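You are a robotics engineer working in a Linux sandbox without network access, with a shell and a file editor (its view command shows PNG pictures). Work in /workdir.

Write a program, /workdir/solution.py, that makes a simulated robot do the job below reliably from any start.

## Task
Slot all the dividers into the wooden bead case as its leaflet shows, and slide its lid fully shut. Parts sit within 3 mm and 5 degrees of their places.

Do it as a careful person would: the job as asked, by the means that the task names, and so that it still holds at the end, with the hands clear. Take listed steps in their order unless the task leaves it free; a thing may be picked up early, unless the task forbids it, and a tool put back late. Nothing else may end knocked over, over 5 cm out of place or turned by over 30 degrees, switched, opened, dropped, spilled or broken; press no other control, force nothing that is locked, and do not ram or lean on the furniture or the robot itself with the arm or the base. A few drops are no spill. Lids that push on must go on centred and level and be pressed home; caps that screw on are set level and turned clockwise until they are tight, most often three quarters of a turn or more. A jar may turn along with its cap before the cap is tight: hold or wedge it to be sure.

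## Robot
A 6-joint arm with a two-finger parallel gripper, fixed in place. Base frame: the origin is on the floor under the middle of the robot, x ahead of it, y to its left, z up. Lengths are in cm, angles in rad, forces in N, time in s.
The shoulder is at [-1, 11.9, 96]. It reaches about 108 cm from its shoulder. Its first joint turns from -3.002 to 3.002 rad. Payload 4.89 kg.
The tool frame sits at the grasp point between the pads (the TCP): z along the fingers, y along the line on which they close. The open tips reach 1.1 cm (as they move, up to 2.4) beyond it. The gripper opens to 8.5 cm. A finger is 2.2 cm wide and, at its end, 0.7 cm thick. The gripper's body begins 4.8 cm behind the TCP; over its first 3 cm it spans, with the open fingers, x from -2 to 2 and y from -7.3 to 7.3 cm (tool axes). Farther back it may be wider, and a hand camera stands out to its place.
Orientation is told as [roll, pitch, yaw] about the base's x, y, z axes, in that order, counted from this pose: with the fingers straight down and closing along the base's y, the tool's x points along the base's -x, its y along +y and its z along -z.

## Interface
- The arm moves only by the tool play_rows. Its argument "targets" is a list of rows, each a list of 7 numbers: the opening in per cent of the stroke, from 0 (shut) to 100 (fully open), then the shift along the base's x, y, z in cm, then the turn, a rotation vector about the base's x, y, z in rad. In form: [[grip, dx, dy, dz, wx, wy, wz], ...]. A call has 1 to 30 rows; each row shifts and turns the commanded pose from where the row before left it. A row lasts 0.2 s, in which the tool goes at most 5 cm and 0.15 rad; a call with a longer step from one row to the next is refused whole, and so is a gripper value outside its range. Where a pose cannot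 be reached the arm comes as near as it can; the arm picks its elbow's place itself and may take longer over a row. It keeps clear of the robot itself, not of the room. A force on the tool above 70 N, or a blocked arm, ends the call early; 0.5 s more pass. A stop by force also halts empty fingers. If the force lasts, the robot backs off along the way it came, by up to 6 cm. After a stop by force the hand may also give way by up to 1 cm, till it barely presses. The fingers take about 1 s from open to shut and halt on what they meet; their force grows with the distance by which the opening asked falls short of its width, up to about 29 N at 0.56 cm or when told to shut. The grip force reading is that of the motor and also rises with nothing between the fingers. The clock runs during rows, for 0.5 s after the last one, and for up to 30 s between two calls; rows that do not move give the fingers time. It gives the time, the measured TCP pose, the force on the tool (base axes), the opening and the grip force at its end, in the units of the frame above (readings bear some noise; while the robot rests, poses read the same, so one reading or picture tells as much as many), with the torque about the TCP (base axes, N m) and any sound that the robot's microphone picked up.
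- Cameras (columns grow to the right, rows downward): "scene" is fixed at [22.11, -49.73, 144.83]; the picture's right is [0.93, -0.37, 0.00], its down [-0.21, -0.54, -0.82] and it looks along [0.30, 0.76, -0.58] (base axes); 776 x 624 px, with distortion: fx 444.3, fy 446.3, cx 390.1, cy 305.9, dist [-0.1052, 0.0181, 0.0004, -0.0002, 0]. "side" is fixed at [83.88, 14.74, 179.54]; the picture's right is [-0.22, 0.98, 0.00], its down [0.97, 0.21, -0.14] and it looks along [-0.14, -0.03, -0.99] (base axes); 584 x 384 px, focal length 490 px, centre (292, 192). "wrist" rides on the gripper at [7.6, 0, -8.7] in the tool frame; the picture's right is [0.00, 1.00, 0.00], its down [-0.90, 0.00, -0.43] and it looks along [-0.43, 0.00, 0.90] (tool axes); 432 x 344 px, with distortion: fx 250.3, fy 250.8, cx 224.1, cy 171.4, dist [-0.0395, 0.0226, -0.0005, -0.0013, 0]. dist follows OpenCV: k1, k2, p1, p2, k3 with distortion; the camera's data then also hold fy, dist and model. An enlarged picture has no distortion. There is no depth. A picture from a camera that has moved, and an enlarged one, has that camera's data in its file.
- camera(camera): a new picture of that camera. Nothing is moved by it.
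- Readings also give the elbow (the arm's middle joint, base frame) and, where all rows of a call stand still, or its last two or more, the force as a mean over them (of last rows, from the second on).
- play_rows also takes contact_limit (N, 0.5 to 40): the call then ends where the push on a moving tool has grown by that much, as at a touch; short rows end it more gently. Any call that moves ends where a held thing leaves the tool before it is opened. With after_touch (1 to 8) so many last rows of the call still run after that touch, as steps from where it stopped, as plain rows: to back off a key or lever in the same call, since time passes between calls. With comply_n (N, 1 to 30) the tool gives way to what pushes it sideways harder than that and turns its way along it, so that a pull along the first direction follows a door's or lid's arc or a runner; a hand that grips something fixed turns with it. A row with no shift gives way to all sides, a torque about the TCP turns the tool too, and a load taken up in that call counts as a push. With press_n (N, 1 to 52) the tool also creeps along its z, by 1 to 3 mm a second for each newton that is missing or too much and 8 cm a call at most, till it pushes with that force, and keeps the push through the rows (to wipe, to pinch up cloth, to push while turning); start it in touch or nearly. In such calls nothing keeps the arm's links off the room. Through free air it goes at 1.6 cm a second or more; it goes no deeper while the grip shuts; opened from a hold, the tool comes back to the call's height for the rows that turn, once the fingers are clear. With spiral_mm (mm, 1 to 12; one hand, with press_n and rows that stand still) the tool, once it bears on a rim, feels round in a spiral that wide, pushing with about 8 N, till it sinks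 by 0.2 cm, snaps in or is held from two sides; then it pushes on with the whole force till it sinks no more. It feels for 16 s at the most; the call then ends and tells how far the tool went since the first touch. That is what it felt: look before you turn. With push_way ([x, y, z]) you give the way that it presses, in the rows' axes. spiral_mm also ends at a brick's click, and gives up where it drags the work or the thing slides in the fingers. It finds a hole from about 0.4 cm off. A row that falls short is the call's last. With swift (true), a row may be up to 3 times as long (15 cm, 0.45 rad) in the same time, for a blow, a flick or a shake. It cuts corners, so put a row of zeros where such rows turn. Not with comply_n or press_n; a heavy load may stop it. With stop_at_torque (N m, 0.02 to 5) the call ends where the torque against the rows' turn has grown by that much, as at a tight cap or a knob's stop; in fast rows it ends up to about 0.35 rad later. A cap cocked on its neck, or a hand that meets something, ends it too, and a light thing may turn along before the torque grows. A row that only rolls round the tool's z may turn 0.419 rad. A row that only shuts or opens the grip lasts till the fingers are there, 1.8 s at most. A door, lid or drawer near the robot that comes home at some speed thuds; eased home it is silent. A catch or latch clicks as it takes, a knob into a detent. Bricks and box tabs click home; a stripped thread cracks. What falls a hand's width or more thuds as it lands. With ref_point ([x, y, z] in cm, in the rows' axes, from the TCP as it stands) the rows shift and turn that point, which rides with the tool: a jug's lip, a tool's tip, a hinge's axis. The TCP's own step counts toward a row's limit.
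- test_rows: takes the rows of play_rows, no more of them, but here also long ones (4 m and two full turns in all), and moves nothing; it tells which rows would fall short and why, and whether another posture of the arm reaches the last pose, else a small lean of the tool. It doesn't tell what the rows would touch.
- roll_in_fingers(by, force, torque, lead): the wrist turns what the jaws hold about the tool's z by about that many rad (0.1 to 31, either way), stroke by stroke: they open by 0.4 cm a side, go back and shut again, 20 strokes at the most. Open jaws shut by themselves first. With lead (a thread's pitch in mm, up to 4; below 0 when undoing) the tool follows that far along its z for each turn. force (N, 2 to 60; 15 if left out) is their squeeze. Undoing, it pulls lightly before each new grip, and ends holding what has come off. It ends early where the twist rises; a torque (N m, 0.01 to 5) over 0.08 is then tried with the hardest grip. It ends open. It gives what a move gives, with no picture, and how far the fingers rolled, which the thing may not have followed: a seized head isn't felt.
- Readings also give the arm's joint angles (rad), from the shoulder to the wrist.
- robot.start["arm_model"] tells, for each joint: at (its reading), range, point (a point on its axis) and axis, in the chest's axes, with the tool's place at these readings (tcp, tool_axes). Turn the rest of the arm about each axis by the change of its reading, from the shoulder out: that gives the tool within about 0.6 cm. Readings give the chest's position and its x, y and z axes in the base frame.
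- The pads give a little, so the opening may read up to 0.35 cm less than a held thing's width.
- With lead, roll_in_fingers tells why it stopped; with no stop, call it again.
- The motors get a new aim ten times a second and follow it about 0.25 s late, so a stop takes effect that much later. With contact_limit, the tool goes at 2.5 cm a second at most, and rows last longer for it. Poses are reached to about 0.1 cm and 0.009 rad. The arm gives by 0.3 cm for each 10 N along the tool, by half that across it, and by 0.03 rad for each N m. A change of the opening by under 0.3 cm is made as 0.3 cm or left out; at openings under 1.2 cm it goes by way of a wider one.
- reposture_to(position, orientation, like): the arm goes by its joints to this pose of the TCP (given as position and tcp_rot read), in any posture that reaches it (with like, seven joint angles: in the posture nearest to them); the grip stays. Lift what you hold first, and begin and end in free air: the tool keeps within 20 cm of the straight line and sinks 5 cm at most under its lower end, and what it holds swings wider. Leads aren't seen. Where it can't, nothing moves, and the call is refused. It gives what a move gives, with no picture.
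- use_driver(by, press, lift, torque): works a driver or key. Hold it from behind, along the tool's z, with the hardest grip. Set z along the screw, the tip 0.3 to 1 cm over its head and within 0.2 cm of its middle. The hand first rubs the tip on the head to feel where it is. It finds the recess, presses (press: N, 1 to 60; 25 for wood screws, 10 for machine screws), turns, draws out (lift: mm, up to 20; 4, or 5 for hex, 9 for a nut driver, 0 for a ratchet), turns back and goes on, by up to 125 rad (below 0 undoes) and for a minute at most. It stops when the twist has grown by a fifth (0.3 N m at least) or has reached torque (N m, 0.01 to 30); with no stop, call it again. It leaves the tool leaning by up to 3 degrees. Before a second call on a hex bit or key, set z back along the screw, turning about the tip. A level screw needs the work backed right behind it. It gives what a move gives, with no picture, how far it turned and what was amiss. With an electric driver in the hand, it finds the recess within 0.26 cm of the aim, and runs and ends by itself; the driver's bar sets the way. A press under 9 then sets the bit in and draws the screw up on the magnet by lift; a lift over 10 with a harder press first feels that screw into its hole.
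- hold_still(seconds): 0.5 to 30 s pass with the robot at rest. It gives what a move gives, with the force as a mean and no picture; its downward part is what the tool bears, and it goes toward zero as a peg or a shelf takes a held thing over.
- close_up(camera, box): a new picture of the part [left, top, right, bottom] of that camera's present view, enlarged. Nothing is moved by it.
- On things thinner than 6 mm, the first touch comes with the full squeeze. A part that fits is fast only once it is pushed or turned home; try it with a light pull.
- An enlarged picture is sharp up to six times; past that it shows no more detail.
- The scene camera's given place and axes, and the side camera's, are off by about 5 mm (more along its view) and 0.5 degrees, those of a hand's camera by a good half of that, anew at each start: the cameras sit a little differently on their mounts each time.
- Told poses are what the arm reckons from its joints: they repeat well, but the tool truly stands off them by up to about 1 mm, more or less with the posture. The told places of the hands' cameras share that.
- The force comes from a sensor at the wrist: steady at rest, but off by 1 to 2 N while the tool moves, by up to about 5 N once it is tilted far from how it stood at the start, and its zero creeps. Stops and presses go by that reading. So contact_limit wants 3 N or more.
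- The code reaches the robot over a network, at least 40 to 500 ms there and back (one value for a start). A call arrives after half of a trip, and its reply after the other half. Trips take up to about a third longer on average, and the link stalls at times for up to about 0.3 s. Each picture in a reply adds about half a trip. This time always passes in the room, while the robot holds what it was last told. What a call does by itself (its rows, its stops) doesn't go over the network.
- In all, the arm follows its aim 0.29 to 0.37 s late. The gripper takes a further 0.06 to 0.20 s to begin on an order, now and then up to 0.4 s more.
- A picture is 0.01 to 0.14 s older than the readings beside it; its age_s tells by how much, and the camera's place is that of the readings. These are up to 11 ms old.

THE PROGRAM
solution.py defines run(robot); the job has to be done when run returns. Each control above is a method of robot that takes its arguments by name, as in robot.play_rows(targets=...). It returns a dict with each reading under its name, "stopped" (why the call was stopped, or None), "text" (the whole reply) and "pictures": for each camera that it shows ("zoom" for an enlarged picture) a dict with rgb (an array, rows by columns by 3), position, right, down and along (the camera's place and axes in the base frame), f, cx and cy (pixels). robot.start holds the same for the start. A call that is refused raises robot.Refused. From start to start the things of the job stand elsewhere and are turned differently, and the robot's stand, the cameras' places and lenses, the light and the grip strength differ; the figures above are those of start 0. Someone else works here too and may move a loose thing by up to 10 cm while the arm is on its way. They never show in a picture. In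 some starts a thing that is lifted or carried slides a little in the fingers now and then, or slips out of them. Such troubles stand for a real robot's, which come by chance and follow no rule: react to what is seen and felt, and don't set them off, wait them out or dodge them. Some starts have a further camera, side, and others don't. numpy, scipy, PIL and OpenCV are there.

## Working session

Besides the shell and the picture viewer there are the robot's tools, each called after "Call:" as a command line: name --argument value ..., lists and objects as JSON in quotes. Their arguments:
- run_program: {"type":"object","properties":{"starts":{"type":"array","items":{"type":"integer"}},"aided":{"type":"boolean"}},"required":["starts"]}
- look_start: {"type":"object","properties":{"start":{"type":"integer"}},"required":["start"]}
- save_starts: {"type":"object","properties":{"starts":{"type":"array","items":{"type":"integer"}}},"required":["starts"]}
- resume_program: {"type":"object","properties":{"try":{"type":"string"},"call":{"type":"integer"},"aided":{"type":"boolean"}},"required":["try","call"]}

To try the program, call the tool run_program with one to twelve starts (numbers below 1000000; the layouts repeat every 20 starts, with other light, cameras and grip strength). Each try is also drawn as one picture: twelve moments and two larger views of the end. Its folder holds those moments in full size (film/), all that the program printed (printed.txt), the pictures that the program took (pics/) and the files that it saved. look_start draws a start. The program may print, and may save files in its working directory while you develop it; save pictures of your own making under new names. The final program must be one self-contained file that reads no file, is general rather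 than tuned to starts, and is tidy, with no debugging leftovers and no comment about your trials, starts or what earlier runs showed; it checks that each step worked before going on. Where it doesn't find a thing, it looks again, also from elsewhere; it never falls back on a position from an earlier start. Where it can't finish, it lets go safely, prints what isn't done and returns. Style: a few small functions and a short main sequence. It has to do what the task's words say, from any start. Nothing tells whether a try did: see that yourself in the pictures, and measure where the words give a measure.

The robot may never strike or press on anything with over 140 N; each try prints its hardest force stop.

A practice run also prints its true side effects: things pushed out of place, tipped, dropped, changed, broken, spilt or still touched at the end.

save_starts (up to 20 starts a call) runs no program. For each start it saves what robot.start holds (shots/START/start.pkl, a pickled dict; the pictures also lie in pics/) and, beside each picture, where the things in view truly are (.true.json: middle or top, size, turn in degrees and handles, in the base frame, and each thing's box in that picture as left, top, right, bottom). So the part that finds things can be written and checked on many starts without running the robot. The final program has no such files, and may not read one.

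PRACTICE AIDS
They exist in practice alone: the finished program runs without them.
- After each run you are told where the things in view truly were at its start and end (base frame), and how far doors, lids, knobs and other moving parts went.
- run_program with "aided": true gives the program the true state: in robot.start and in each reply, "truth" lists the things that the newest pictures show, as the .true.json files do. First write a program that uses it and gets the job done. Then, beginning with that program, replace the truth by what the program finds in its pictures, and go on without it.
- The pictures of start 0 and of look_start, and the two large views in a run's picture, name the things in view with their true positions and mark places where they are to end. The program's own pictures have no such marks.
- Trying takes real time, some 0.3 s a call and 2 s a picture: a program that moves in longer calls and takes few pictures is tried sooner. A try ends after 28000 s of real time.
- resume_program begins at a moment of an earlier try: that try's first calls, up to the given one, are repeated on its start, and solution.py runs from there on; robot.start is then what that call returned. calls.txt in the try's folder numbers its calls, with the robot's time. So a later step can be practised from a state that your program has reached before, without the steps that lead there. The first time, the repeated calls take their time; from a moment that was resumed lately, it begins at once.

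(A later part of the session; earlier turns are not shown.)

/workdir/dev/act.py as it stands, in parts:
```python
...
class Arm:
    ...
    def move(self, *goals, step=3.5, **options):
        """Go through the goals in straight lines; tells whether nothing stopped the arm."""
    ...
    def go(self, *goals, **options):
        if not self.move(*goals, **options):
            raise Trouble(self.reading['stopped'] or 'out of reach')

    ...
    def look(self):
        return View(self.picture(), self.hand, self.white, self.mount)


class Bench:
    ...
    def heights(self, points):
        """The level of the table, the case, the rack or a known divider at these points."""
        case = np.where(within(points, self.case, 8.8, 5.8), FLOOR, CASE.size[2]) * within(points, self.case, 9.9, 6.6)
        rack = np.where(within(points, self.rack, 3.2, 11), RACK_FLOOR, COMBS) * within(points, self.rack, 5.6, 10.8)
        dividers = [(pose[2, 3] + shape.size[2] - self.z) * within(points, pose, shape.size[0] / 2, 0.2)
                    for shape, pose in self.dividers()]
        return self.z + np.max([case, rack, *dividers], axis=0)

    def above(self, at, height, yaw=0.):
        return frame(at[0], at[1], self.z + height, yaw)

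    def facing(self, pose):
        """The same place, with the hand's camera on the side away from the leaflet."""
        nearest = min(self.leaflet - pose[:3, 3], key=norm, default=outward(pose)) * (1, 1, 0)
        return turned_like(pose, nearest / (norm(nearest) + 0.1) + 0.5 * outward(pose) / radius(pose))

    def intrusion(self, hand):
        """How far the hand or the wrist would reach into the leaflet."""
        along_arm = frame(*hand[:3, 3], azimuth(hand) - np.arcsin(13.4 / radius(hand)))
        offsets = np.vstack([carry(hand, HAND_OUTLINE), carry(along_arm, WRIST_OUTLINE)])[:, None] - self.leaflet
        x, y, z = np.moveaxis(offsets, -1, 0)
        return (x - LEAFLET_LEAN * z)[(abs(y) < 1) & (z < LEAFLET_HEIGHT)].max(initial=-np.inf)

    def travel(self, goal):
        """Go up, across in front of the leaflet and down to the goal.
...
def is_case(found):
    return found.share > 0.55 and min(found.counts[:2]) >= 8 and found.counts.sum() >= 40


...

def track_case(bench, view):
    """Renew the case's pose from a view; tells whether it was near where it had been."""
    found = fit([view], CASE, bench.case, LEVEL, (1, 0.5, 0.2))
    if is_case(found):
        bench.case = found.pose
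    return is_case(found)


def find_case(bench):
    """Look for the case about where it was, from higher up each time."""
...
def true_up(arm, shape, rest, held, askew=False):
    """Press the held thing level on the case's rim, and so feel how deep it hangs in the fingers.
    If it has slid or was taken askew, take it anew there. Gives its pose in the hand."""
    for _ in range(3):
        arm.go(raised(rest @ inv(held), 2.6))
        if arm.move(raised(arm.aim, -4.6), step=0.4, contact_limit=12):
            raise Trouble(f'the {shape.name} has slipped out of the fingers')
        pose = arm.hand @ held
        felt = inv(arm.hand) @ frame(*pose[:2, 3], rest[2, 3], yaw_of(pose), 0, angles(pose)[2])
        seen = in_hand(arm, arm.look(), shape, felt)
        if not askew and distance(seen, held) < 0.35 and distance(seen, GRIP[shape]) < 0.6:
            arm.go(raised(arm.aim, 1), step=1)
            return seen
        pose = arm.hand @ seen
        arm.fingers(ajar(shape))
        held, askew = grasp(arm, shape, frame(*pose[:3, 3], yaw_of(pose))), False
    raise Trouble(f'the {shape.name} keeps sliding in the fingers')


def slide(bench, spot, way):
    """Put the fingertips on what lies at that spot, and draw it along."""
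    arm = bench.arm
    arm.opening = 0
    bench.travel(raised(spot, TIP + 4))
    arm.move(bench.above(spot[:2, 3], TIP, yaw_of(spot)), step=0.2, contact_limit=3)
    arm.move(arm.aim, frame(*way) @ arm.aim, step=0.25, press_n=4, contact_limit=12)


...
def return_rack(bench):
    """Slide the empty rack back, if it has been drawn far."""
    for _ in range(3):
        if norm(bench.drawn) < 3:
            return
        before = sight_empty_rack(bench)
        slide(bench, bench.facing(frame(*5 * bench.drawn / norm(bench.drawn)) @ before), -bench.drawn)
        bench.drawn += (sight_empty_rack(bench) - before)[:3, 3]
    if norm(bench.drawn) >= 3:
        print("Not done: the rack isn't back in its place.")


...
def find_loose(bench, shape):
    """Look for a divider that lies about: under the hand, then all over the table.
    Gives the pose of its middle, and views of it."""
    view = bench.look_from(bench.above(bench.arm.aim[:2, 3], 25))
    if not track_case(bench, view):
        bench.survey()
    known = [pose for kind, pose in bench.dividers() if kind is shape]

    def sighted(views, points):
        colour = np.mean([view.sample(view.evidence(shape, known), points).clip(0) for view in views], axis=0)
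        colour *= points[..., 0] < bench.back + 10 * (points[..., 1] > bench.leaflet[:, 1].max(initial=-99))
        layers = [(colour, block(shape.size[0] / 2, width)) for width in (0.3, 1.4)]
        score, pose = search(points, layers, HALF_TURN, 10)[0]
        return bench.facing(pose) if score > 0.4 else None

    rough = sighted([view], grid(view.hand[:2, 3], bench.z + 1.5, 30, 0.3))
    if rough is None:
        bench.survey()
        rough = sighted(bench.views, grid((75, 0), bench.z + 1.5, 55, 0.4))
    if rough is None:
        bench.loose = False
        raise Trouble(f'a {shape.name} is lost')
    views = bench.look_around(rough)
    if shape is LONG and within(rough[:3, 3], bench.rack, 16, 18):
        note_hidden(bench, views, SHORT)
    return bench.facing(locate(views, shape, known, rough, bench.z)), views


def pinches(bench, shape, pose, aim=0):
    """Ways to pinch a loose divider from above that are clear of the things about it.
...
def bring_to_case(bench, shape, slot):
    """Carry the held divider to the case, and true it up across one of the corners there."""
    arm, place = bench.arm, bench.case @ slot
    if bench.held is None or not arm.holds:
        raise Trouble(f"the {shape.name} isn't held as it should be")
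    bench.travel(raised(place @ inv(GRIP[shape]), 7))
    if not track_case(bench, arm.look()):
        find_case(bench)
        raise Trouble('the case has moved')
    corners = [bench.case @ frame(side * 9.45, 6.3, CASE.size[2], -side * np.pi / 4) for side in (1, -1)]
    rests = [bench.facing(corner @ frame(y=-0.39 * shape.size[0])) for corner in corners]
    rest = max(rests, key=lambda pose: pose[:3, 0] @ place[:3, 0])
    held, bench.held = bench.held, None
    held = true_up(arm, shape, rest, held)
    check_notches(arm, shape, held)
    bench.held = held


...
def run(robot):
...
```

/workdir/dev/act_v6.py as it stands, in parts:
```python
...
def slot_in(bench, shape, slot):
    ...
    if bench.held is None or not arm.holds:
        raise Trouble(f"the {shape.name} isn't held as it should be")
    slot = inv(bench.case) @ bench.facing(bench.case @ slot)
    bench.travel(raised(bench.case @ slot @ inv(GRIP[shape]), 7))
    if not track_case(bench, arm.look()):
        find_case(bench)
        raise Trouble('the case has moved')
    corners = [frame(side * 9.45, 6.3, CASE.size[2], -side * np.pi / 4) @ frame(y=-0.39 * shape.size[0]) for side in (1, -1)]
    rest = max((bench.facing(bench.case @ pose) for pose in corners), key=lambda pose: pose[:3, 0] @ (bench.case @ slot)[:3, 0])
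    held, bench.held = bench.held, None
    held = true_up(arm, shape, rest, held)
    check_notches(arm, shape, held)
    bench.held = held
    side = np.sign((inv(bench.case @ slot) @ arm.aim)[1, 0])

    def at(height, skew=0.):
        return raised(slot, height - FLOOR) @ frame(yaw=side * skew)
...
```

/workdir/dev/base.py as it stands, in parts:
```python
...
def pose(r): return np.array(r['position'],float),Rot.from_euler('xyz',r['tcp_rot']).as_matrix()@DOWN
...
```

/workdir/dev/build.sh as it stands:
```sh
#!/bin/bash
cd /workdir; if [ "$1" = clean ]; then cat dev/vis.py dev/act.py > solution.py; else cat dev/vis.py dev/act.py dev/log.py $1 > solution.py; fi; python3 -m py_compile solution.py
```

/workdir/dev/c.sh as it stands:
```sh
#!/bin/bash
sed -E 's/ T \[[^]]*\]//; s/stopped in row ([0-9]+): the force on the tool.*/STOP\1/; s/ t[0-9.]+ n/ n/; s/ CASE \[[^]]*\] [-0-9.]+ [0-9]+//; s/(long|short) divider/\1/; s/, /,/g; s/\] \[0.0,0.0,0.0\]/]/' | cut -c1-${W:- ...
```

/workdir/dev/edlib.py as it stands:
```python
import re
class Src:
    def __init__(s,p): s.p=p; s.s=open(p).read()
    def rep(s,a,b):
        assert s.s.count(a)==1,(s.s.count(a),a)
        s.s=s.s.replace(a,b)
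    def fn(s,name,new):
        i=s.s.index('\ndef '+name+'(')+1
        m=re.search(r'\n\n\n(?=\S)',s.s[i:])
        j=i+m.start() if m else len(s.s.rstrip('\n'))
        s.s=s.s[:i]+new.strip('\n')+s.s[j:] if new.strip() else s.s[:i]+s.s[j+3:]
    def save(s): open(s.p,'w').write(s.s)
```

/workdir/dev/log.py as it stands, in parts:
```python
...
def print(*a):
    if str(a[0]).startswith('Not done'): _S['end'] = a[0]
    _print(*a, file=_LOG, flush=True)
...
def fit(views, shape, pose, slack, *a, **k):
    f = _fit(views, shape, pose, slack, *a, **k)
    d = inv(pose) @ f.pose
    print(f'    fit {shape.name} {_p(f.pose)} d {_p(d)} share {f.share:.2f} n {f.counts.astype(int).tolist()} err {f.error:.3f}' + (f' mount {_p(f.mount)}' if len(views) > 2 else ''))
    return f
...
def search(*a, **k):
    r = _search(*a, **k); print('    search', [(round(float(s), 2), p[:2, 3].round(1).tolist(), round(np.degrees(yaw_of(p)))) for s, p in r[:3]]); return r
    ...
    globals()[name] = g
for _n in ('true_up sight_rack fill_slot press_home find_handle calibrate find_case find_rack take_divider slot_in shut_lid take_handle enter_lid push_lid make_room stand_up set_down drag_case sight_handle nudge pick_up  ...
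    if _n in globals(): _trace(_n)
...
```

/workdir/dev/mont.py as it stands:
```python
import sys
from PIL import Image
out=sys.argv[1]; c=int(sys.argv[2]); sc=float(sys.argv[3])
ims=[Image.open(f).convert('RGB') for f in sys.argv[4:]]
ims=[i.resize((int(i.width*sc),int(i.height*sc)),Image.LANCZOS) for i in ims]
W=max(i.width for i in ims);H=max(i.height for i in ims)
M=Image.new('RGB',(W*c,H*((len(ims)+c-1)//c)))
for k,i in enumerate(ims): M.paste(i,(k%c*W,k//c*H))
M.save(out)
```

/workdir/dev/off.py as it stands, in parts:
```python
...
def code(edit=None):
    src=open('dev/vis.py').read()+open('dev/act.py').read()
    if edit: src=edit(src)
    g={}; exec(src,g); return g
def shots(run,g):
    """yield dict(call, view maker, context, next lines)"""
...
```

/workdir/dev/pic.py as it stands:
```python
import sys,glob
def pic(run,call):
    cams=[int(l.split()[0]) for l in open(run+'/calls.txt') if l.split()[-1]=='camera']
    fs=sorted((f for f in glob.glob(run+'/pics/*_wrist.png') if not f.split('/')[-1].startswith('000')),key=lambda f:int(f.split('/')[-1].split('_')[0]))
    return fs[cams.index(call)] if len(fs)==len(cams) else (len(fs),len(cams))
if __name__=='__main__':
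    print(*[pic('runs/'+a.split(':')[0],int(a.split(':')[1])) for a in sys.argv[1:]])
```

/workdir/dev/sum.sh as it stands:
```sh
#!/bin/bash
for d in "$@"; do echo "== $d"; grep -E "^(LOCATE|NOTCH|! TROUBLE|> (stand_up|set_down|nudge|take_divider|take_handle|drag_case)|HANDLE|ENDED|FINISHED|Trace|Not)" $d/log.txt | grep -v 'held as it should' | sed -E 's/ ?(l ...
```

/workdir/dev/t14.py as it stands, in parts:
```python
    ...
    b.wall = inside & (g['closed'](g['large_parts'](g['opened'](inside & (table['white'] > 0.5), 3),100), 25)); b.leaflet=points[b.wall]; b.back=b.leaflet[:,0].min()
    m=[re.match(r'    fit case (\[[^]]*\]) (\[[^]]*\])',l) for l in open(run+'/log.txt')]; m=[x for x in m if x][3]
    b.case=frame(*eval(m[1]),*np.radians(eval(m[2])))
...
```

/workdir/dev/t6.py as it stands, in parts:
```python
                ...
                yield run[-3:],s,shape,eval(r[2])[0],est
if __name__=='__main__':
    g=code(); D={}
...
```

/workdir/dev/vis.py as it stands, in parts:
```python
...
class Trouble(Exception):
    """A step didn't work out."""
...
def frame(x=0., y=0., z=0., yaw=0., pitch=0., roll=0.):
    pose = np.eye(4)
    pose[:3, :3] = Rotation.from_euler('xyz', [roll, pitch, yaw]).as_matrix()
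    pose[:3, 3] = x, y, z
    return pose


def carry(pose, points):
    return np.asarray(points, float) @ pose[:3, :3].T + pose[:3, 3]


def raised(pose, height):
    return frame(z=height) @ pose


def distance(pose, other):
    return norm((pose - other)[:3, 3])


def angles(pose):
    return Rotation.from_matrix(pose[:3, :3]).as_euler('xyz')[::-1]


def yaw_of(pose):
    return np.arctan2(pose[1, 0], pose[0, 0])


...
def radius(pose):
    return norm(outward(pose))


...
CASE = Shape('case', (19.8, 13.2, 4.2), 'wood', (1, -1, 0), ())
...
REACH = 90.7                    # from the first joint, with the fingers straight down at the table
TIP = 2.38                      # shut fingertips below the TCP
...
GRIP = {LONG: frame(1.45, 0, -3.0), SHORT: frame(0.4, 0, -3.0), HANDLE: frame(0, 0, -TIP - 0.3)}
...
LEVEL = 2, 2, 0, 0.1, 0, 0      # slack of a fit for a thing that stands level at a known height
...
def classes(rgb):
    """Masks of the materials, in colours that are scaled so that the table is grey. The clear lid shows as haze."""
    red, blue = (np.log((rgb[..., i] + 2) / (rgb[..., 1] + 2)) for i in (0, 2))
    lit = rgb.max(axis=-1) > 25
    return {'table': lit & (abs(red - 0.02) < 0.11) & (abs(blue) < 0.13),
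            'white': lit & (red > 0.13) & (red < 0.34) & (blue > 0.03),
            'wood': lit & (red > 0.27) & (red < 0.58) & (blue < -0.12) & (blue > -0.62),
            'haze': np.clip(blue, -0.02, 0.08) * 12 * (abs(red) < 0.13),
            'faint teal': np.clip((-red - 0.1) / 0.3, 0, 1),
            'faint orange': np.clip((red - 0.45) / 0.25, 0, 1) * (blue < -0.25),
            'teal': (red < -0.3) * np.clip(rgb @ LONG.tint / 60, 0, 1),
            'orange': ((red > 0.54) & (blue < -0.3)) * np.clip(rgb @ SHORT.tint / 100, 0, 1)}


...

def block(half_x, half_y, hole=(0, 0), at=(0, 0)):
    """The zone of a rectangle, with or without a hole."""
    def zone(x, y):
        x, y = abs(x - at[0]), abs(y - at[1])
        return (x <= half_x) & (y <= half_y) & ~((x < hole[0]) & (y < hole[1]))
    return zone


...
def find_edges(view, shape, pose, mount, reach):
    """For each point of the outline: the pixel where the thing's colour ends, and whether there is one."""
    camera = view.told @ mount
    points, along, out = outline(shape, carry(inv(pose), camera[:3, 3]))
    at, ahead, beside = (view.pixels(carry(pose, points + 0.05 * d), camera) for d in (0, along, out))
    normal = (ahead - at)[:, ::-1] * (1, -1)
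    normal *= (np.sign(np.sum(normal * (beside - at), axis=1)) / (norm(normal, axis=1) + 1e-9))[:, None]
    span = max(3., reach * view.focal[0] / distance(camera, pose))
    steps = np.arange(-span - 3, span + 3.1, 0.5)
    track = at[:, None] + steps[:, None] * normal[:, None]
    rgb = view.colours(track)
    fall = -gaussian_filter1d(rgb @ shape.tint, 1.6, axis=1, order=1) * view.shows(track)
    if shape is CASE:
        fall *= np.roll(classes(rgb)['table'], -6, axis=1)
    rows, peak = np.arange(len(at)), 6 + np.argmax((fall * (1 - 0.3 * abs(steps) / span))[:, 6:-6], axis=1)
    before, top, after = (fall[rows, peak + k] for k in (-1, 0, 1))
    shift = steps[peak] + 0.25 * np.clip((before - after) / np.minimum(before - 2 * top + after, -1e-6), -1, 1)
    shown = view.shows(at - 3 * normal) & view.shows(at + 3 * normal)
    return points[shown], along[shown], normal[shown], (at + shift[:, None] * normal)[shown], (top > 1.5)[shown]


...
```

```bash
cd /workdir && W=190 dev/sum.sh runs/028_start220 | grep -v '^> take_divider | top [0-9.]* | $' | head -9; W=190 dev/sum.sh runs/028_start235 | grep -v '^> take_divider | top [0-9.]* | $' | cut -c1-190 | awk 'NR<16 || NR%5==0'; grep MOVED runs/028_start235/log.txt | head -5
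```

```text
== runs/028_start220

> take_divider | ! slot_in stopped in row 25: LEFT | 
LOCATE 1 [83.11, 32.78, 75.62] [-18.2, 3.3, 10.4] TRUE ([80.9, 30.2, 76.0], -108.0, 0) | ! pick_up the fingers missed the | 
LOCATE 2 [74.73, 16.04, 75.47] [-2.9, 2.4, 20.7] TRUE ([74.7, 16.0, 75.4], -2.0, 19) | > nudge | ! pick_up the lies out of grasp | 
LOCATE 3 [74.94, 15.93, 75.46] [-3.2, 1.7, 20.5] TRUE ([74.7, 16.0, 75.4], -2.0, 19) | > nudge | ! pick_up the lies out of grasp | 
LOCATE 4 [74.76, 15.97, 75.55] [-3.4, 1.3, 20.3] TRUE ([74.7, 16.0, 75.4], -2.0, 19) | > nudge | ! pick_up the lies out of grasp | 
LOCATE 5 [74.88, 16.0, 75.58] [-3.0, 1.6, 20.1] TRUE ([74.7, 16.0, 75.4], -2.0, 19) | > nudge | ! pick_up the lies out of grasp | 
LOCATE 6 [74.71, 15.95, 75.56] [-3.6, 1.9, 19.9] TRUE ([74.7, 16.0, 75.4], -2.0, 19) | > nudge | ! pick_up the lies out of grasp | 
== runs/028_start235
! calibrate the views of the case disagree | 
> take_divider | ! slot_in stopped in row 5: LEFT | ! find_loose a is lost | 
> take_divider | top 0.0 | ! slot_in the case has moved | top 0.0 | ! slot_in the case has moved | top 0.0 | ! slot_in the case has moved | > set_down | 
LOCATE 1 [61.69, -2.93, 74.21] [10.0, 0.1, -89.5] TRUE ([61.6, -2.8, 74.1], 11.0, 90) | U 0.0 | L 0.69 | > stand_up | top 0.0 | ! slot_in the case has moved | top 0.0 | ! slot_in the case ha
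LOCATE 2 [61.62, -2.77, 74.23] [11.7, 0.4, -87.5] TRUE ([61.6, -2.6, 74.1], 12.0, 90) | U 0.01 | L 0.7 | > stand_up | top 0.0 | ! slot_in the case has moved | top 0.0 | ! slot_in the case ha
LOCATE 3 [61.64, -3.01, 74.32] [11.1, 0.7, -84.8] TRUE ([61.6, -2.9, 74.1], 12.0, 90) | U 0.0 | L 0.67 | > stand_up | ! stand_up stopped in row 7: LEFT | 
LOCATE 4 [52.46, -27.08, 74.23] [-85.7, -0.4, -87.0] TRUE ([52.5, -26.9, 74.1], -85.0, 90) | U 0.01 | L 0.71 | > stand_up | ! stand_up stopped in row 23: LEFT | 
LOCATE 5 [65.75, -31.12, 74.26] [-45.9, 0.0, -84.7] TRUE ([65.8, -30.9, 74.1], -45.0, 90) | U 0.0 | L 0.67 | > stand_up | top 0.0 | ! slot_in the case has moved | top 0.0 | ! slot_in the cas
LOCATE 6 [61.54, -2.53, 74.22] [11.5, -0.1, -86.9] TRUE ([61.5, -2.4, 74.1], 12.0, 90) | U 0.01 | L 0.7 | > stand_up | top 0.0 | ! slot_in the case has moved | top 0.0 | ! slot_in the case h
LOCATE 7 [61.59, -2.79, 74.24] [11.4, -0.1, -85.1] TRUE ([61.6, -2.7, 74.1], 12.0, 90) | U 0.01 | L 0.7 | > stand_up | top 0.0 | ! slot_in the case has moved | top 0.0 | ! slot_in the case h
LOCATE 8 [61.59, -2.78, 74.23] [11.3, 1.0, 89.6] TRUE ([61.5, -2.6, 74.1], 12.0, 90) | U 0.7 | L 0.01 | > stand_up | top 0.0 | ! slot_in the case has moved | top 0.0 | ! slot_in the case has
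LOCATE 9 [61.57, -2.74, 74.21] [11.0, -0.1, -86.5] TRUE ([61.5, -2.6, 74.1], 12.0, 90) | U 0.01 | L 0.7 | > stand_up | top 0.0 | ! slot_in the case has moved | top 0.0 | ! slot_in the case h
LOCATE 10 [61.53, -2.77, 74.19] [11.5, -0.0, -87.6] TRUE ([61.5, -2.6, 74.1], 12.0, 90) | U 0.0 | L 0.72 | > stand_up | top 0.0 | ! slot_in the case has moved | top 0.0 | ! slot_in the case 
LOCATE 11 [61.64, -2.7, 74.24] [11.0, -0.2, -86.2] TRUE ([61.6, -2.6, 74.1], 12.0, 90) | U 0.01 | L 0.71 | > stand_up | ! stand_up stopped in row 28: LEFT | 
LOCATE 16 [61.6, -2.88, 74.18] [11.4, 0.1, -87.9] TRUE ([61.6, -2.7, 74.1], 12.0, 90) | U 0.01 | L 0.71 | > stand_up | ! stand_up stopped in row 30: LEFT | 
LOCATE 21 [63.75, -19.3, 74.48] [31.6, -2.3, -84.9] TRUE ([63.8, -19.2, 74.4], -149.0, 94) | ! pick_up the fingers missed the | 
MOVED divider rack [-1.2, 0.0, 0.0, 0.0, 0.0] since 56
MOVED divider rack [-2.3, 0.0, 0.0, -0.2, 0.0] since 150
MOVED sample stand [0.4, -0.9, 0.0, -1.4, 0.0] since 780
```

```bash
cd /workdir && n=$(grep -n "> return_rack" runs/028_start239/log.txt | head -1 | cut -d: -f1); sed -n "$n,$((n+42))p" runs/028_start239/log.txt | dev/c.sh | grep -v -e camera -e '^> sight' -e search
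```

```text
> return_rack
  257 n17 [75.98,31.46,102.02] [-0.002,0.0,1.501] F [-0.4,-0.3,0.0] gap 1.27 
< sight_empty_rack [76.51,31.46,73.98] [88.0,0.0,0.0]
  259 n8 [71.45,31.66,80.36] [0.007,0.002,1.527] F [0.1,-0.5,0.0] gap 0.0 
  260 n21 [71.43,31.65,76.95] [0.007,0.0,1.527] F [0.5,-0.4,0.8] gap 0.0 STOP21
  261 n30 [78.63,31.33,76.96] [0.007,0.0,1.527] F [-3.6,-0.7,4.5] gap 0.0 
  262 n8 [80.52,31.25,76.96] [0.009,0.0,1.527] F [-3.1,-0.1,3.7] gap 0.0 
  263 n9 [76.32,31.43,101.92] [-0.005,0.0,1.536] F [0.5,-0.6,0.2] gap 0.0 
MOVED divider rack [4.3,-0.1,0.0,0.0,0.0] since 258
< sight_empty_rack [80.51,31.46,73.98] [88.0,0.0,0.0]
  265 n1 [78.61,30.68,101.87] [-0.003,0.0,1.536] F [-0.3,-0.8,0.1] gap 0.0 
< sight_empty_rack [80.51,31.46,73.98] [88.0,0.0,0.0]
  267 n8 [75.37,31.79,80.21] [-0.003,0.0,1.536] F [0.1,-0.1,0.3] gap 0.0 
  268 n21 [75.39,31.79,76.95] [-0.003,0.0,1.536] F [0.6,-0.8,0.9] gap 0.0 STOP20
  269 n22 [75.74,31.76,76.95] [-0.003,0.0,1.536] F [0.2,-0.7,0.9] gap 0.0 STOP4
  270 n9 [78.89,30.77,101.99] [0.002,0.0,1.536] F [-0.1,-0.1,-0.2] gap 0.0 
MOVED divider rack [0.2,0.0,0.0,0.0,0.0] since 266
< sight_empty_rack [80.76,31.46,73.98] [88.0,0.0,0.0]
  272 n1 [78.96,30.72,101.98] [0.002,0.0,1.536] F [0.0,-0.4,0.1] gap 0.0 
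< sight_empty_rack [80.76,31.46,73.98] [88.0,0.0,0.0]
  274 n8 [75.87,31.89,80.38] [0.002,0.0,1.536] F [0.2,-0.6,0.2] gap 0.0 
  275 n21 [75.87,31.83,76.95] [0.002,0.0,1.536] F [0.2,-0.7,0.7] gap 0.0 STOP20
  276 n21 [76.36,31.81,76.95] [0.0,0.0,1.536] F [0.9,-0.9,0.3] gap 0.0 STOP5
  277 n9 [78.77,30.63,101.96] [0.002,0.0,1.536] F [0.0,-0.7,0.2] gap 0.0 
MOVED divider rack [0.3,0.0,0.0,0.0,0.0] since 273
```

```bash
cd /workdir && n=$(grep -n "TROUBLE in slot_in the case has moved" runs/028_start235/log.txt | head -1 | cut -d: -f1); sed -n "$((n-24)),$((n+2))p" runs/028_start235/log.txt | dev/c.sh | grep -E "fit case|camera|TROUBLE"; c=$(sed -n "$((n-24)),$n p" runs/028_start235/log.txt | grep camera | tail -1 | awk '{print $1}'); grep -n "> nudge" runs/028_start220/log.txt | head -2; m=$(grep -n "> nudge" runs/028_start220/log.txt | head -1 | cut -d: -f1); sed -n "$((m-3)),$((m+6))p" runs/028_start220/log.txt | dev/c.sh; c2=$(sed -n "1,$m p" runs/028_start220/log.txt | grep camera | tail -1 | awk '{print $1}'); grep -A4 "> nudge" runs/028_start220/log.txt | grep -E "^  [0-9]" | dev/c.sh | sed -n '4,15p'; python3 dev/mont.py /tmp/m.png 2 1.2 $(python3 dev/pic.py 028_start235:$c 028_start220:$c2)
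```

```text
  183 camera  HELD short [-0.29,0.05,-1.66] yaw -67.0 tilt 0
    fit case [58.74,14.26,74.06] [-157.0,0.0,0.0] d [-0.03,0.03,0.0] share 0.70 n [68,20,0] err 0.361
  186 camera  HELD short [-0.25,0.03,-1.62] yaw -22.0 tilt 0
  192 camera  HELD short [0.36,0.11,-1.6] yaw -22.0 tilt 0
  194 camera  HELD short [0.32,0.09,-1.58] yaw -22.0 tilt 0
  196 camera  HELD short [0.29,-0.01,-1.58] yaw -67.0 tilt 0
    fit case [58.69,14.24,74.06] [-157.1,0.0,0.0] d [0.05,0.01,0.0] [-0.1,0.0,0.0] share 0.64 n [60,5,0] err 0.409
! TROUBLE in slot_in the case has moved
285:> nudge short divider
305:> nudge short divider
  174 n3 [76.51,15.99,94.98] [0.003,-0.005,0.003] F [0.7,0.3,0.2] gap 1.8 
  175 camera 
LOCATE 2 short [74.73,16.04,75.47] [-2.9,2.4,20.7] TRUE ([74.7,16.0,75.4],-2.0,19)
> nudge short
  176 n5 [74.81,16.53,81.81] [0.002,-0.002,-0.049] F [0.8,-0.1,0.9] gap 0.0 
  177 n28 [74.78,16.55,79.73] [0.002,-0.002,-0.051] F [0.3,-0.2,0.8] gap 0.0 STOP13
  178 n10 [74.92,19.0,78.08] [0.002,-0.002,-0.051] F [0.6,-0.5,0.0] gap 0.0 
! TROUBLE in pick_up the short lies out of grasp
  179 n7 [74.88,19.01,84.48] [0.002,-0.002,-0.051] F [0.9,0.1,-0.4] gap 0.0 
> fill_slot short
  188 n5 [74.93,16.34,81.87] [0.002,0.002,-0.058] F [0.4,-0.4,-0.5] gap 0.0 
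  189 n28 [74.97,16.38,79.94] [0.002,0.002,-0.058] F [0.0,-0.9,0.3] gap 0.0 STOP12
  190 n10 [75.03,18.9,78.63] [0.002,0.002,-0.058] F [0.5,-0.3,0.2] gap 0.0 
  200 n5 [74.84,16.35,82.0] [0.0,0.0,-0.056] F [0.4,0.2,0.1] gap 0.0 
  201 n29 [74.84,16.34,79.94] [0.0,0.0,-0.056] F [0.7,-0.4,0.8] gap 0.0 STOP13
  202 n11 [74.95,18.82,78.43] [0.0,0.0,-0.056] F [0.3,-0.9,0.6] gap 0.0 
  212 n5 [74.86,16.47,82.01] [0.002,-0.002,-0.052] F [-0.1,-0.7,0.1] gap 0.0 
  213 n29 [74.85,16.44,79.93] [0.002,0.0,-0.052] F [0.1,-0.4,0.6] gap 0.0 STOP13
  214 n11 [75.01,18.95,78.06] [0.002,-0.002,-0.052] F [0.0,0.3,0.5] gap 0.0 
  224 n5 [74.77,16.44,81.96] [-0.002,0.0,-0.063] F [0.7,-0.1,-0.2] gap 0.0 
  225 n29 [74.75,16.44,79.93] [-0.003,0.0,-0.063] F [0.4,0.7,0.3] gap 0.0 STOP13
  226 n11 [74.87,18.96,78.27] [-0.002,0.0,-0.063] F [0.0,-0.5,0.1] gap 0.0 
```

View /tmp/m.png

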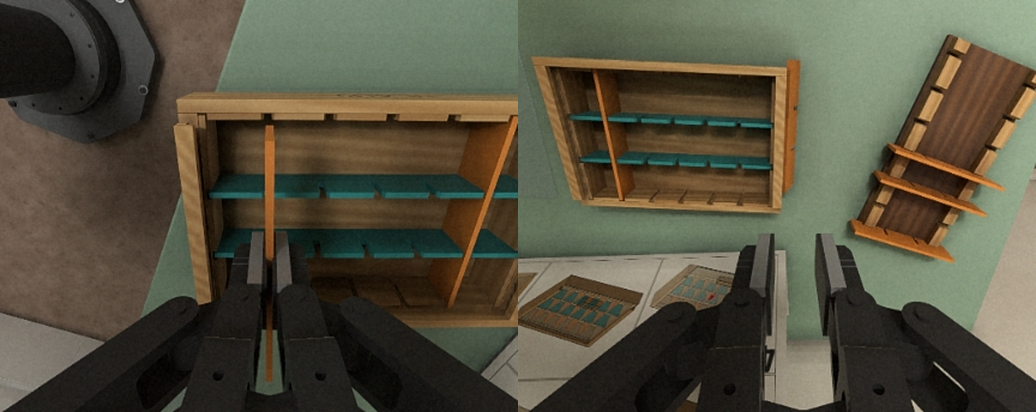

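```bash
cd /workdir && n=$(grep -n "MOVED sample stand" runs/028_start235/log.txt | head -1 | cut -d: -f1); awk -v n=$n 'NR<=n' runs/028_start235/log.txt | awk '/^  780 /{f=1} f' | dev/c.sh | grep -v -e camera -e "fit " -e search -e "^> slot_in" -e "held as it" | cut -c1-120 | head -60
```

```text
LOCATE 12 short [72.62,-26.12,74.22] [56.4,-0.7,-89.1] TRUE ([72.7,-26.0,74.1],-123.0,90)
  781 n5 [72.61,-26.17,81.19] [0.002,0.006,0.979] F [-0.3,1.1,0.3] gap 3.8 
  782 n30 [72.6,-26.13,78.01] [0.002,0.006,0.979] F [-0.5,1.1,-0.2] gap 3.8 STOP19
  783 n1 [72.61,-26.13,78.01] [0.002,0.006,0.979] F [-0.6,0.9,-0.4] gap 3.8 
! TROUBLE in pick_up the fingers missed the short
  784 n7 [72.62,-26.14,84.58] [0.0,-0.005,0.977] F [-1.3,0.8,-0.5] gap 3.8 
> fill_slot short
> pick_up short
> find_loose short
  785 n30 [60.97,-5.97,84.58] [0.002,-0.007,0.002] F [-0.8,0.6,-0.1] gap 3.8 
  786 n12 [72.68,-26.15,99.17] [0.0,-0.005,0.002] F [-0.9,0.3,-0.6] gap 3.8 
MOVED sample stand [0.4,-0.9,0.0,-1.4,0.0] since 780
```

```bash
cd /workdir && python3 - <<'E'
import sys; sys.path.insert(0,'dev')
from edlib import Src
s=Src('dev/vis.py')
s.rep("""    return {'table': lit & (abs(red - 0.02) < 0.11) & (abs(blue) < 0.13),
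""","""    table = lit & (abs(red - 0.02) < 0.11) & (abs(blue) < 0.13)
    return {'table': table,
            'background': table | (lit & (red > 0) & (blue > -0.05)),
""")
s.rep("np.roll(classes(rgb)['table'], -6, axis=1)","np.roll(classes(rgb)['background'], -6, axis=1)")
s.save()
s=Src('dev/act.py')
s.fn('slide','''def shove(bench, start, way):
    """Bring the shut fingertips down to the start, beside a thing, and push it along."""
    arm = bench.arm
    arm.opening = 0
    bench.travel(bench.above(start[:2, 3], TIP + 6, yaw_of(start)))
    if arm.move(raised(start, TIP), step=0.3, contact_limit=3):
        arm.move(frame(*way) @ arm.aim, step=0.4, contact_limit=8)
        arm.go(frame(*-0.5 * way / norm(way)) @ arm.aim)
''')
s.rep("""        slide(bench, bench.facing(frame(*5 * bench.drawn / norm(bench.drawn)) @ before), -bench.drawn)
""","""        near = before[:3, 1] * np.sign(before[:3, 1] @ bench.drawn)
        shove(bench, bench.facing(frame(*12.7 * near) @ raised(before, 0.25)), -near * (near @ bench.drawn + 1))
""")
s.fn('nudge','''def drag_loose(bench, shape, pose):
    """Put the fingertips on a divider that can't be pinched, and draw it to where it can."""
    arm, z, level = bench.arm, pose[2, 3], frame(*pose[:3, 3], yaw_of(pose))
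    tip, face = patch(1.2, 0.9), patch(shape.size[0] / 2, shape.size[2] / 2)
    spots = [level @ frame(x, y) for y in (0, -0.4, 0.4, -0.8, 0.8) for x in (0, -1.5, 1.5, -3, 3)]
    spot = min(spots, key=lambda spot: max(bench.heights(carry(spot, tip)).max(), z + 0.2))

    def cost(way):
        blocked = any(bench.heights(carry(spot, tip) + part * way).max() > z + 0.5 for part in (0.5, 1))
        before, after = (np.maximum(bench.heights(carry(level, face) + part * way), z - 0.4).mean() for part in (0, 1))
        best = min((pinch.cost for pinch in pinches(bench, shape, frame(*way) @ pose)), default=12)
        return 20 * blocked + 30 * (after - before) + best + 8 * bench.dice.random()

    way = min((level[:3, :2] @ way for way in ((3.5, 0), (-3.5, 0), (0, 2.5), (0, -2.5))), key=cost)
    arm.opening = 0
    bench.travel(raised(spot, TIP + 4))
    arm.move(bench.above(spot[:2, 3], TIP, yaw_of(spot)), step=0.2, contact_limit=3)
    arm.move(arm.aim, frame(*way) @ arm.aim, step=0.25, press_n=4, contact_limit=12)


def shoves(bench, shape, pose):
    """Ways to push a loose divider along itself by one of its ends, as (start, way), the most direct first."""
    level, half, found = frame(*pose[:3, 3], yaw_of(pose)), shape.size[0] / 2, []
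    for y, end in product((0, -0.3, 0.3, -0.6, 0.6, -0.9, 0.9), bench.dice.permutation((1, -1))):
        height = bench.heights(carry(level @ frame(end * (half - 1), y), patch(4.2, 1.35))).max() + 0.3
        ahead = bench.heights(carry(level @ frame(-end * (half + 2)), patch(2, 0.3))).max()
        start = bench.facing(frame(*carry(level, (end * (half + 1.8), y, 0))[:2], height, yaw_of(pose) + np.pi / 2))
        is_free = radius(start) < REACH and bench.intrusion(raised(start, TIP)) < 1 and ahead < pose[2, 3]
        if is_free and height < carry(pose, (end * half, 0, 0))[2] + 0.8 * np.cos(angles(pose)[2]):
            found.append((start, -end * 5.5 * level[:3, 0]))
    return found


def nudge(bench, shape, pose):
    """Move a divider that can't be pinched. One that stands or leans is mostly pushed by its end."""
    ways = shoves(bench, shape, pose)
    if ways and bench.dice.random() < 0.7:
        shove(bench, *ways[0])
    else:
        drag_loose(bench, shape, pose)
''')
s.rep("""    arm, place = bench.arm, bench.case @ slot
    if bench.held is None""","""    arm = bench.arm
    if bench.held is None""")
s.rep("""    bench.travel(raised(place @ inv(GRIP[shape]), 7))
    if not track_case(bench, arm.look()):
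        find_case(bench)
        raise Trouble('the case has moved')
""","""    over_slot = raised(slot @ inv(GRIP[shape]), 7)
    bench.travel(bench.case @ over_slot)
    if not track_case(bench, arm.look()):
        find_case(bench)
        bench.travel(bench.case @ over_slot)
""")
s.rep("key=lambda pose: pose[:3, 0] @ place[:3, 0])","key=lambda pose: pose[:3, 0] @ (bench.case @ slot)[:3, 0])")
s.fn('track_case','''def track_case(bench, view, close=False):
    """Renew the case's pose from a view; tells whether it was near where it had been.
    A close view need not show much of the outline, if that agrees with the pose."""
    found = fit([view], CASE, bench.case, LEVEL, (1, 0.5, 0.2))
    agrees = close and found.share > 0.4 and found.counts.sum() >= 20 and distance(found.pose, bench.case) < 0.3
    if agrees or is_case(found):
        bench.case = found.pose
        return True
    return False
''')
s.rep("""        if not track_case(bench, view):
            raise Trouble('the case has moved')""","""        if not track_case(bench, view, close=True):
            raise Trouble('the case has moved')""")
s.save()
s=Src('dev/vis.py')
s.rep('''def block(''','''def patch(half_x, half_y):
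    """Points that cover a level rectangle."""
    return np.mgrid[-1:1:29j, -1:1:15j, :1].reshape(3, -1).T * (half_x, half_y, 0)


def block(''')
s.save()
s=Src('dev/log.py'); s.rep("nudge pick_up","drag_loose shove pick_up"); s.save()
E
sed -i 's/stand_up|set_down|nudge/stand_up|set_down|drag_loose|shove/' dev/sum.sh; dev/build.sh; cat dev/vis.py dev/act.py | awk 'length>120{print NR": "$0}'
cat > dev/t16.py <<'E'
import sys,re,glob,numpy as np
sys.path.insert(0,'dev')
from off import code,shots
from multiprocessing import Pool
def job(run):
    g=code(); old=code(lambda s:s.replace("classes(rgb)['background']","classes(rgb)['table']"))
    out=[]
    for sh in shots(run,g):
        l=[x for x in sh['next'] if x.startswith('    fit case') and ' mount ' not in x]
        if not l or sh['ctx']=='calibrate': continue
        m=re.search(r'fit case (\[[^]]*\]) (\[[^]]*\])',l[0]); p=g['frame'](*eval(m[1]),np.radians(eval(m[2])[0]))
        v=sh['view'](); st=p@g['frame'](0.15,-0.15,0,0.01)
        a,b=(G['fit']([v],G['CASE'],st,G['LEVEL'],(1,0.5,0.2)) for G in (old,g))
        out.append((run[-3:],sh['call'],a.share,b.share,min(a.counts[:2]),min(b.counts[:2]),g['distance'](a.pose,b.pose),abs(g['wrap'](g['yaw_of'](a.pose)-g['yaw_of'](b.pose)))))
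    return out
if __name__=='__main__':
    R=sum(Pool(6).map(job,sorted(glob.glob('runs/02[678]_*'))),[])
    A=np.array([r[2:] for r in R]); print(len(A),'mean',A.mean(0).round(3),'\np1',np.percentile(A,1,axis=0).round(3),'\np99',np.percentile(A,99,axis=0).round(3))
    for r in sorted(R,key=lambda r:-r[6])[:10]: print(r[:2],np.round(r[2:],3))
    print([ (r[1],r[4],r[5]) for r in R if r[0]=='235' and r[4]<8][:8])
E
time python3 dev/t16.py
```

```text
605 mean [9.0100e-01 9.4500e-01 4.7390e+01 4.9835e+01 2.0000e-03 0.0000e+00] 
p1 [0.33 0.33 0.   0.   0.   0.  ] 
p99 [1.000e+00 1.000e+00 9.176e+01 9.184e+01 2.200e-02 2.000e-03]
('207', 292) [6.23e-01 8.27e-01 3.50e+01 5.80e+01 5.80e-02 3.00e-03]
('200', 307) [5.03e-01 8.67e-01 2.40e+01 6.60e+01 2.80e-02 1.00e-03]
('235', 199) [6.96e-01 9.60e-01 2.00e+01 3.40e+01 2.40e-02 1.00e-03]
('235', 879) [7.03e-01 9.15e-01 2.20e+01 3.00e+01 2.40e-02 1.00e-03]
('235', 422) [7.06e-01 9.76e-01 2.10e+01 3.60e+01 2.30e-02 1.00e-03]
('235', 482) [7.09e-01 9.45e-01 2.20e+01 3.20e+01 2.20e-02 1.00e-03]
('235', 531) [7.10e-01 9.77e-01 2.50e+01 3.90e+01 2.20e-02 1.00e-03]
('235', 209) [7.03e-01 9.53e-01 2.20e+01 3.50e+01 2.20e-02 1.00e-03]
('235', 547) [7.06e-01 9.52e-01 2.10e+01 3.20e+01 2.20e-02 1.00e-03]
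('214', 237) [6.84e-01 8.07e-01 3.00e+01 2.80e+01 2.10e-02 0.00e+00]
[(196, np.float64(5.0), np.float64(19.0)), (206, np.float64(5.0), np.float64(15.0)), (216, np.float64(5.0), np.float64(17.0)), (255, np.float64(5.0), np.float64(15.0)), (265, np.float64(5.0), np.float64(17.0)), (275, np.float64(5.0), np.float64(18.0)), (314, np.float64(5.0), np.float64(19.0)), (324, np.float64(5.0), np.float64(19.0))]
real	0m42.775s
user	0m59.986s
sys	0m5.166s
```

```bash
cd /workdir && ls dev && wc -l dev/vis.py dev/act.py && cat dev/build.sh && cat dev/inj_reach.py dev/inj.py
```

```text
act.py
act_v1.py
act_v2.py
act_v3.py
act_v4.py
act_v5.py
act_v6.py
act_v7.py
base.py
build.sh
c.sh
clean_v1.py
col.py
edlib.py
inj.py
inj_lid.py
inj_reach.py
log.py
meas.py
meas2.py
mont.py
off.py
pic.py
sum.sh
t1.py
t10.py
t11.py
t12.py
t13.py
t14.py
t15.py
t16.py
t2.py
t3.py
t4.py
t5.py
t6.py
t7.py
t8.py
t9.py
top.py
vis.py
vis_v2.py
vis_v3.py
vis_v5.py
x1.py
x2.py
x3.py
x6.npy
  374 dev/vis.py
  932 dev/act.py
 1306 total
#!/bin/bash
cd /workdir; if [ "$1" = clean ]; then cat dev/vis.py dev/act.py > solution.py; else cat dev/vis.py dev/act.py dev/log.py $1 > solution.py; fi; python3 -m py_compile solution.py
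REACH = 85.0
_INJECT['take_divider'] = 0.5
```

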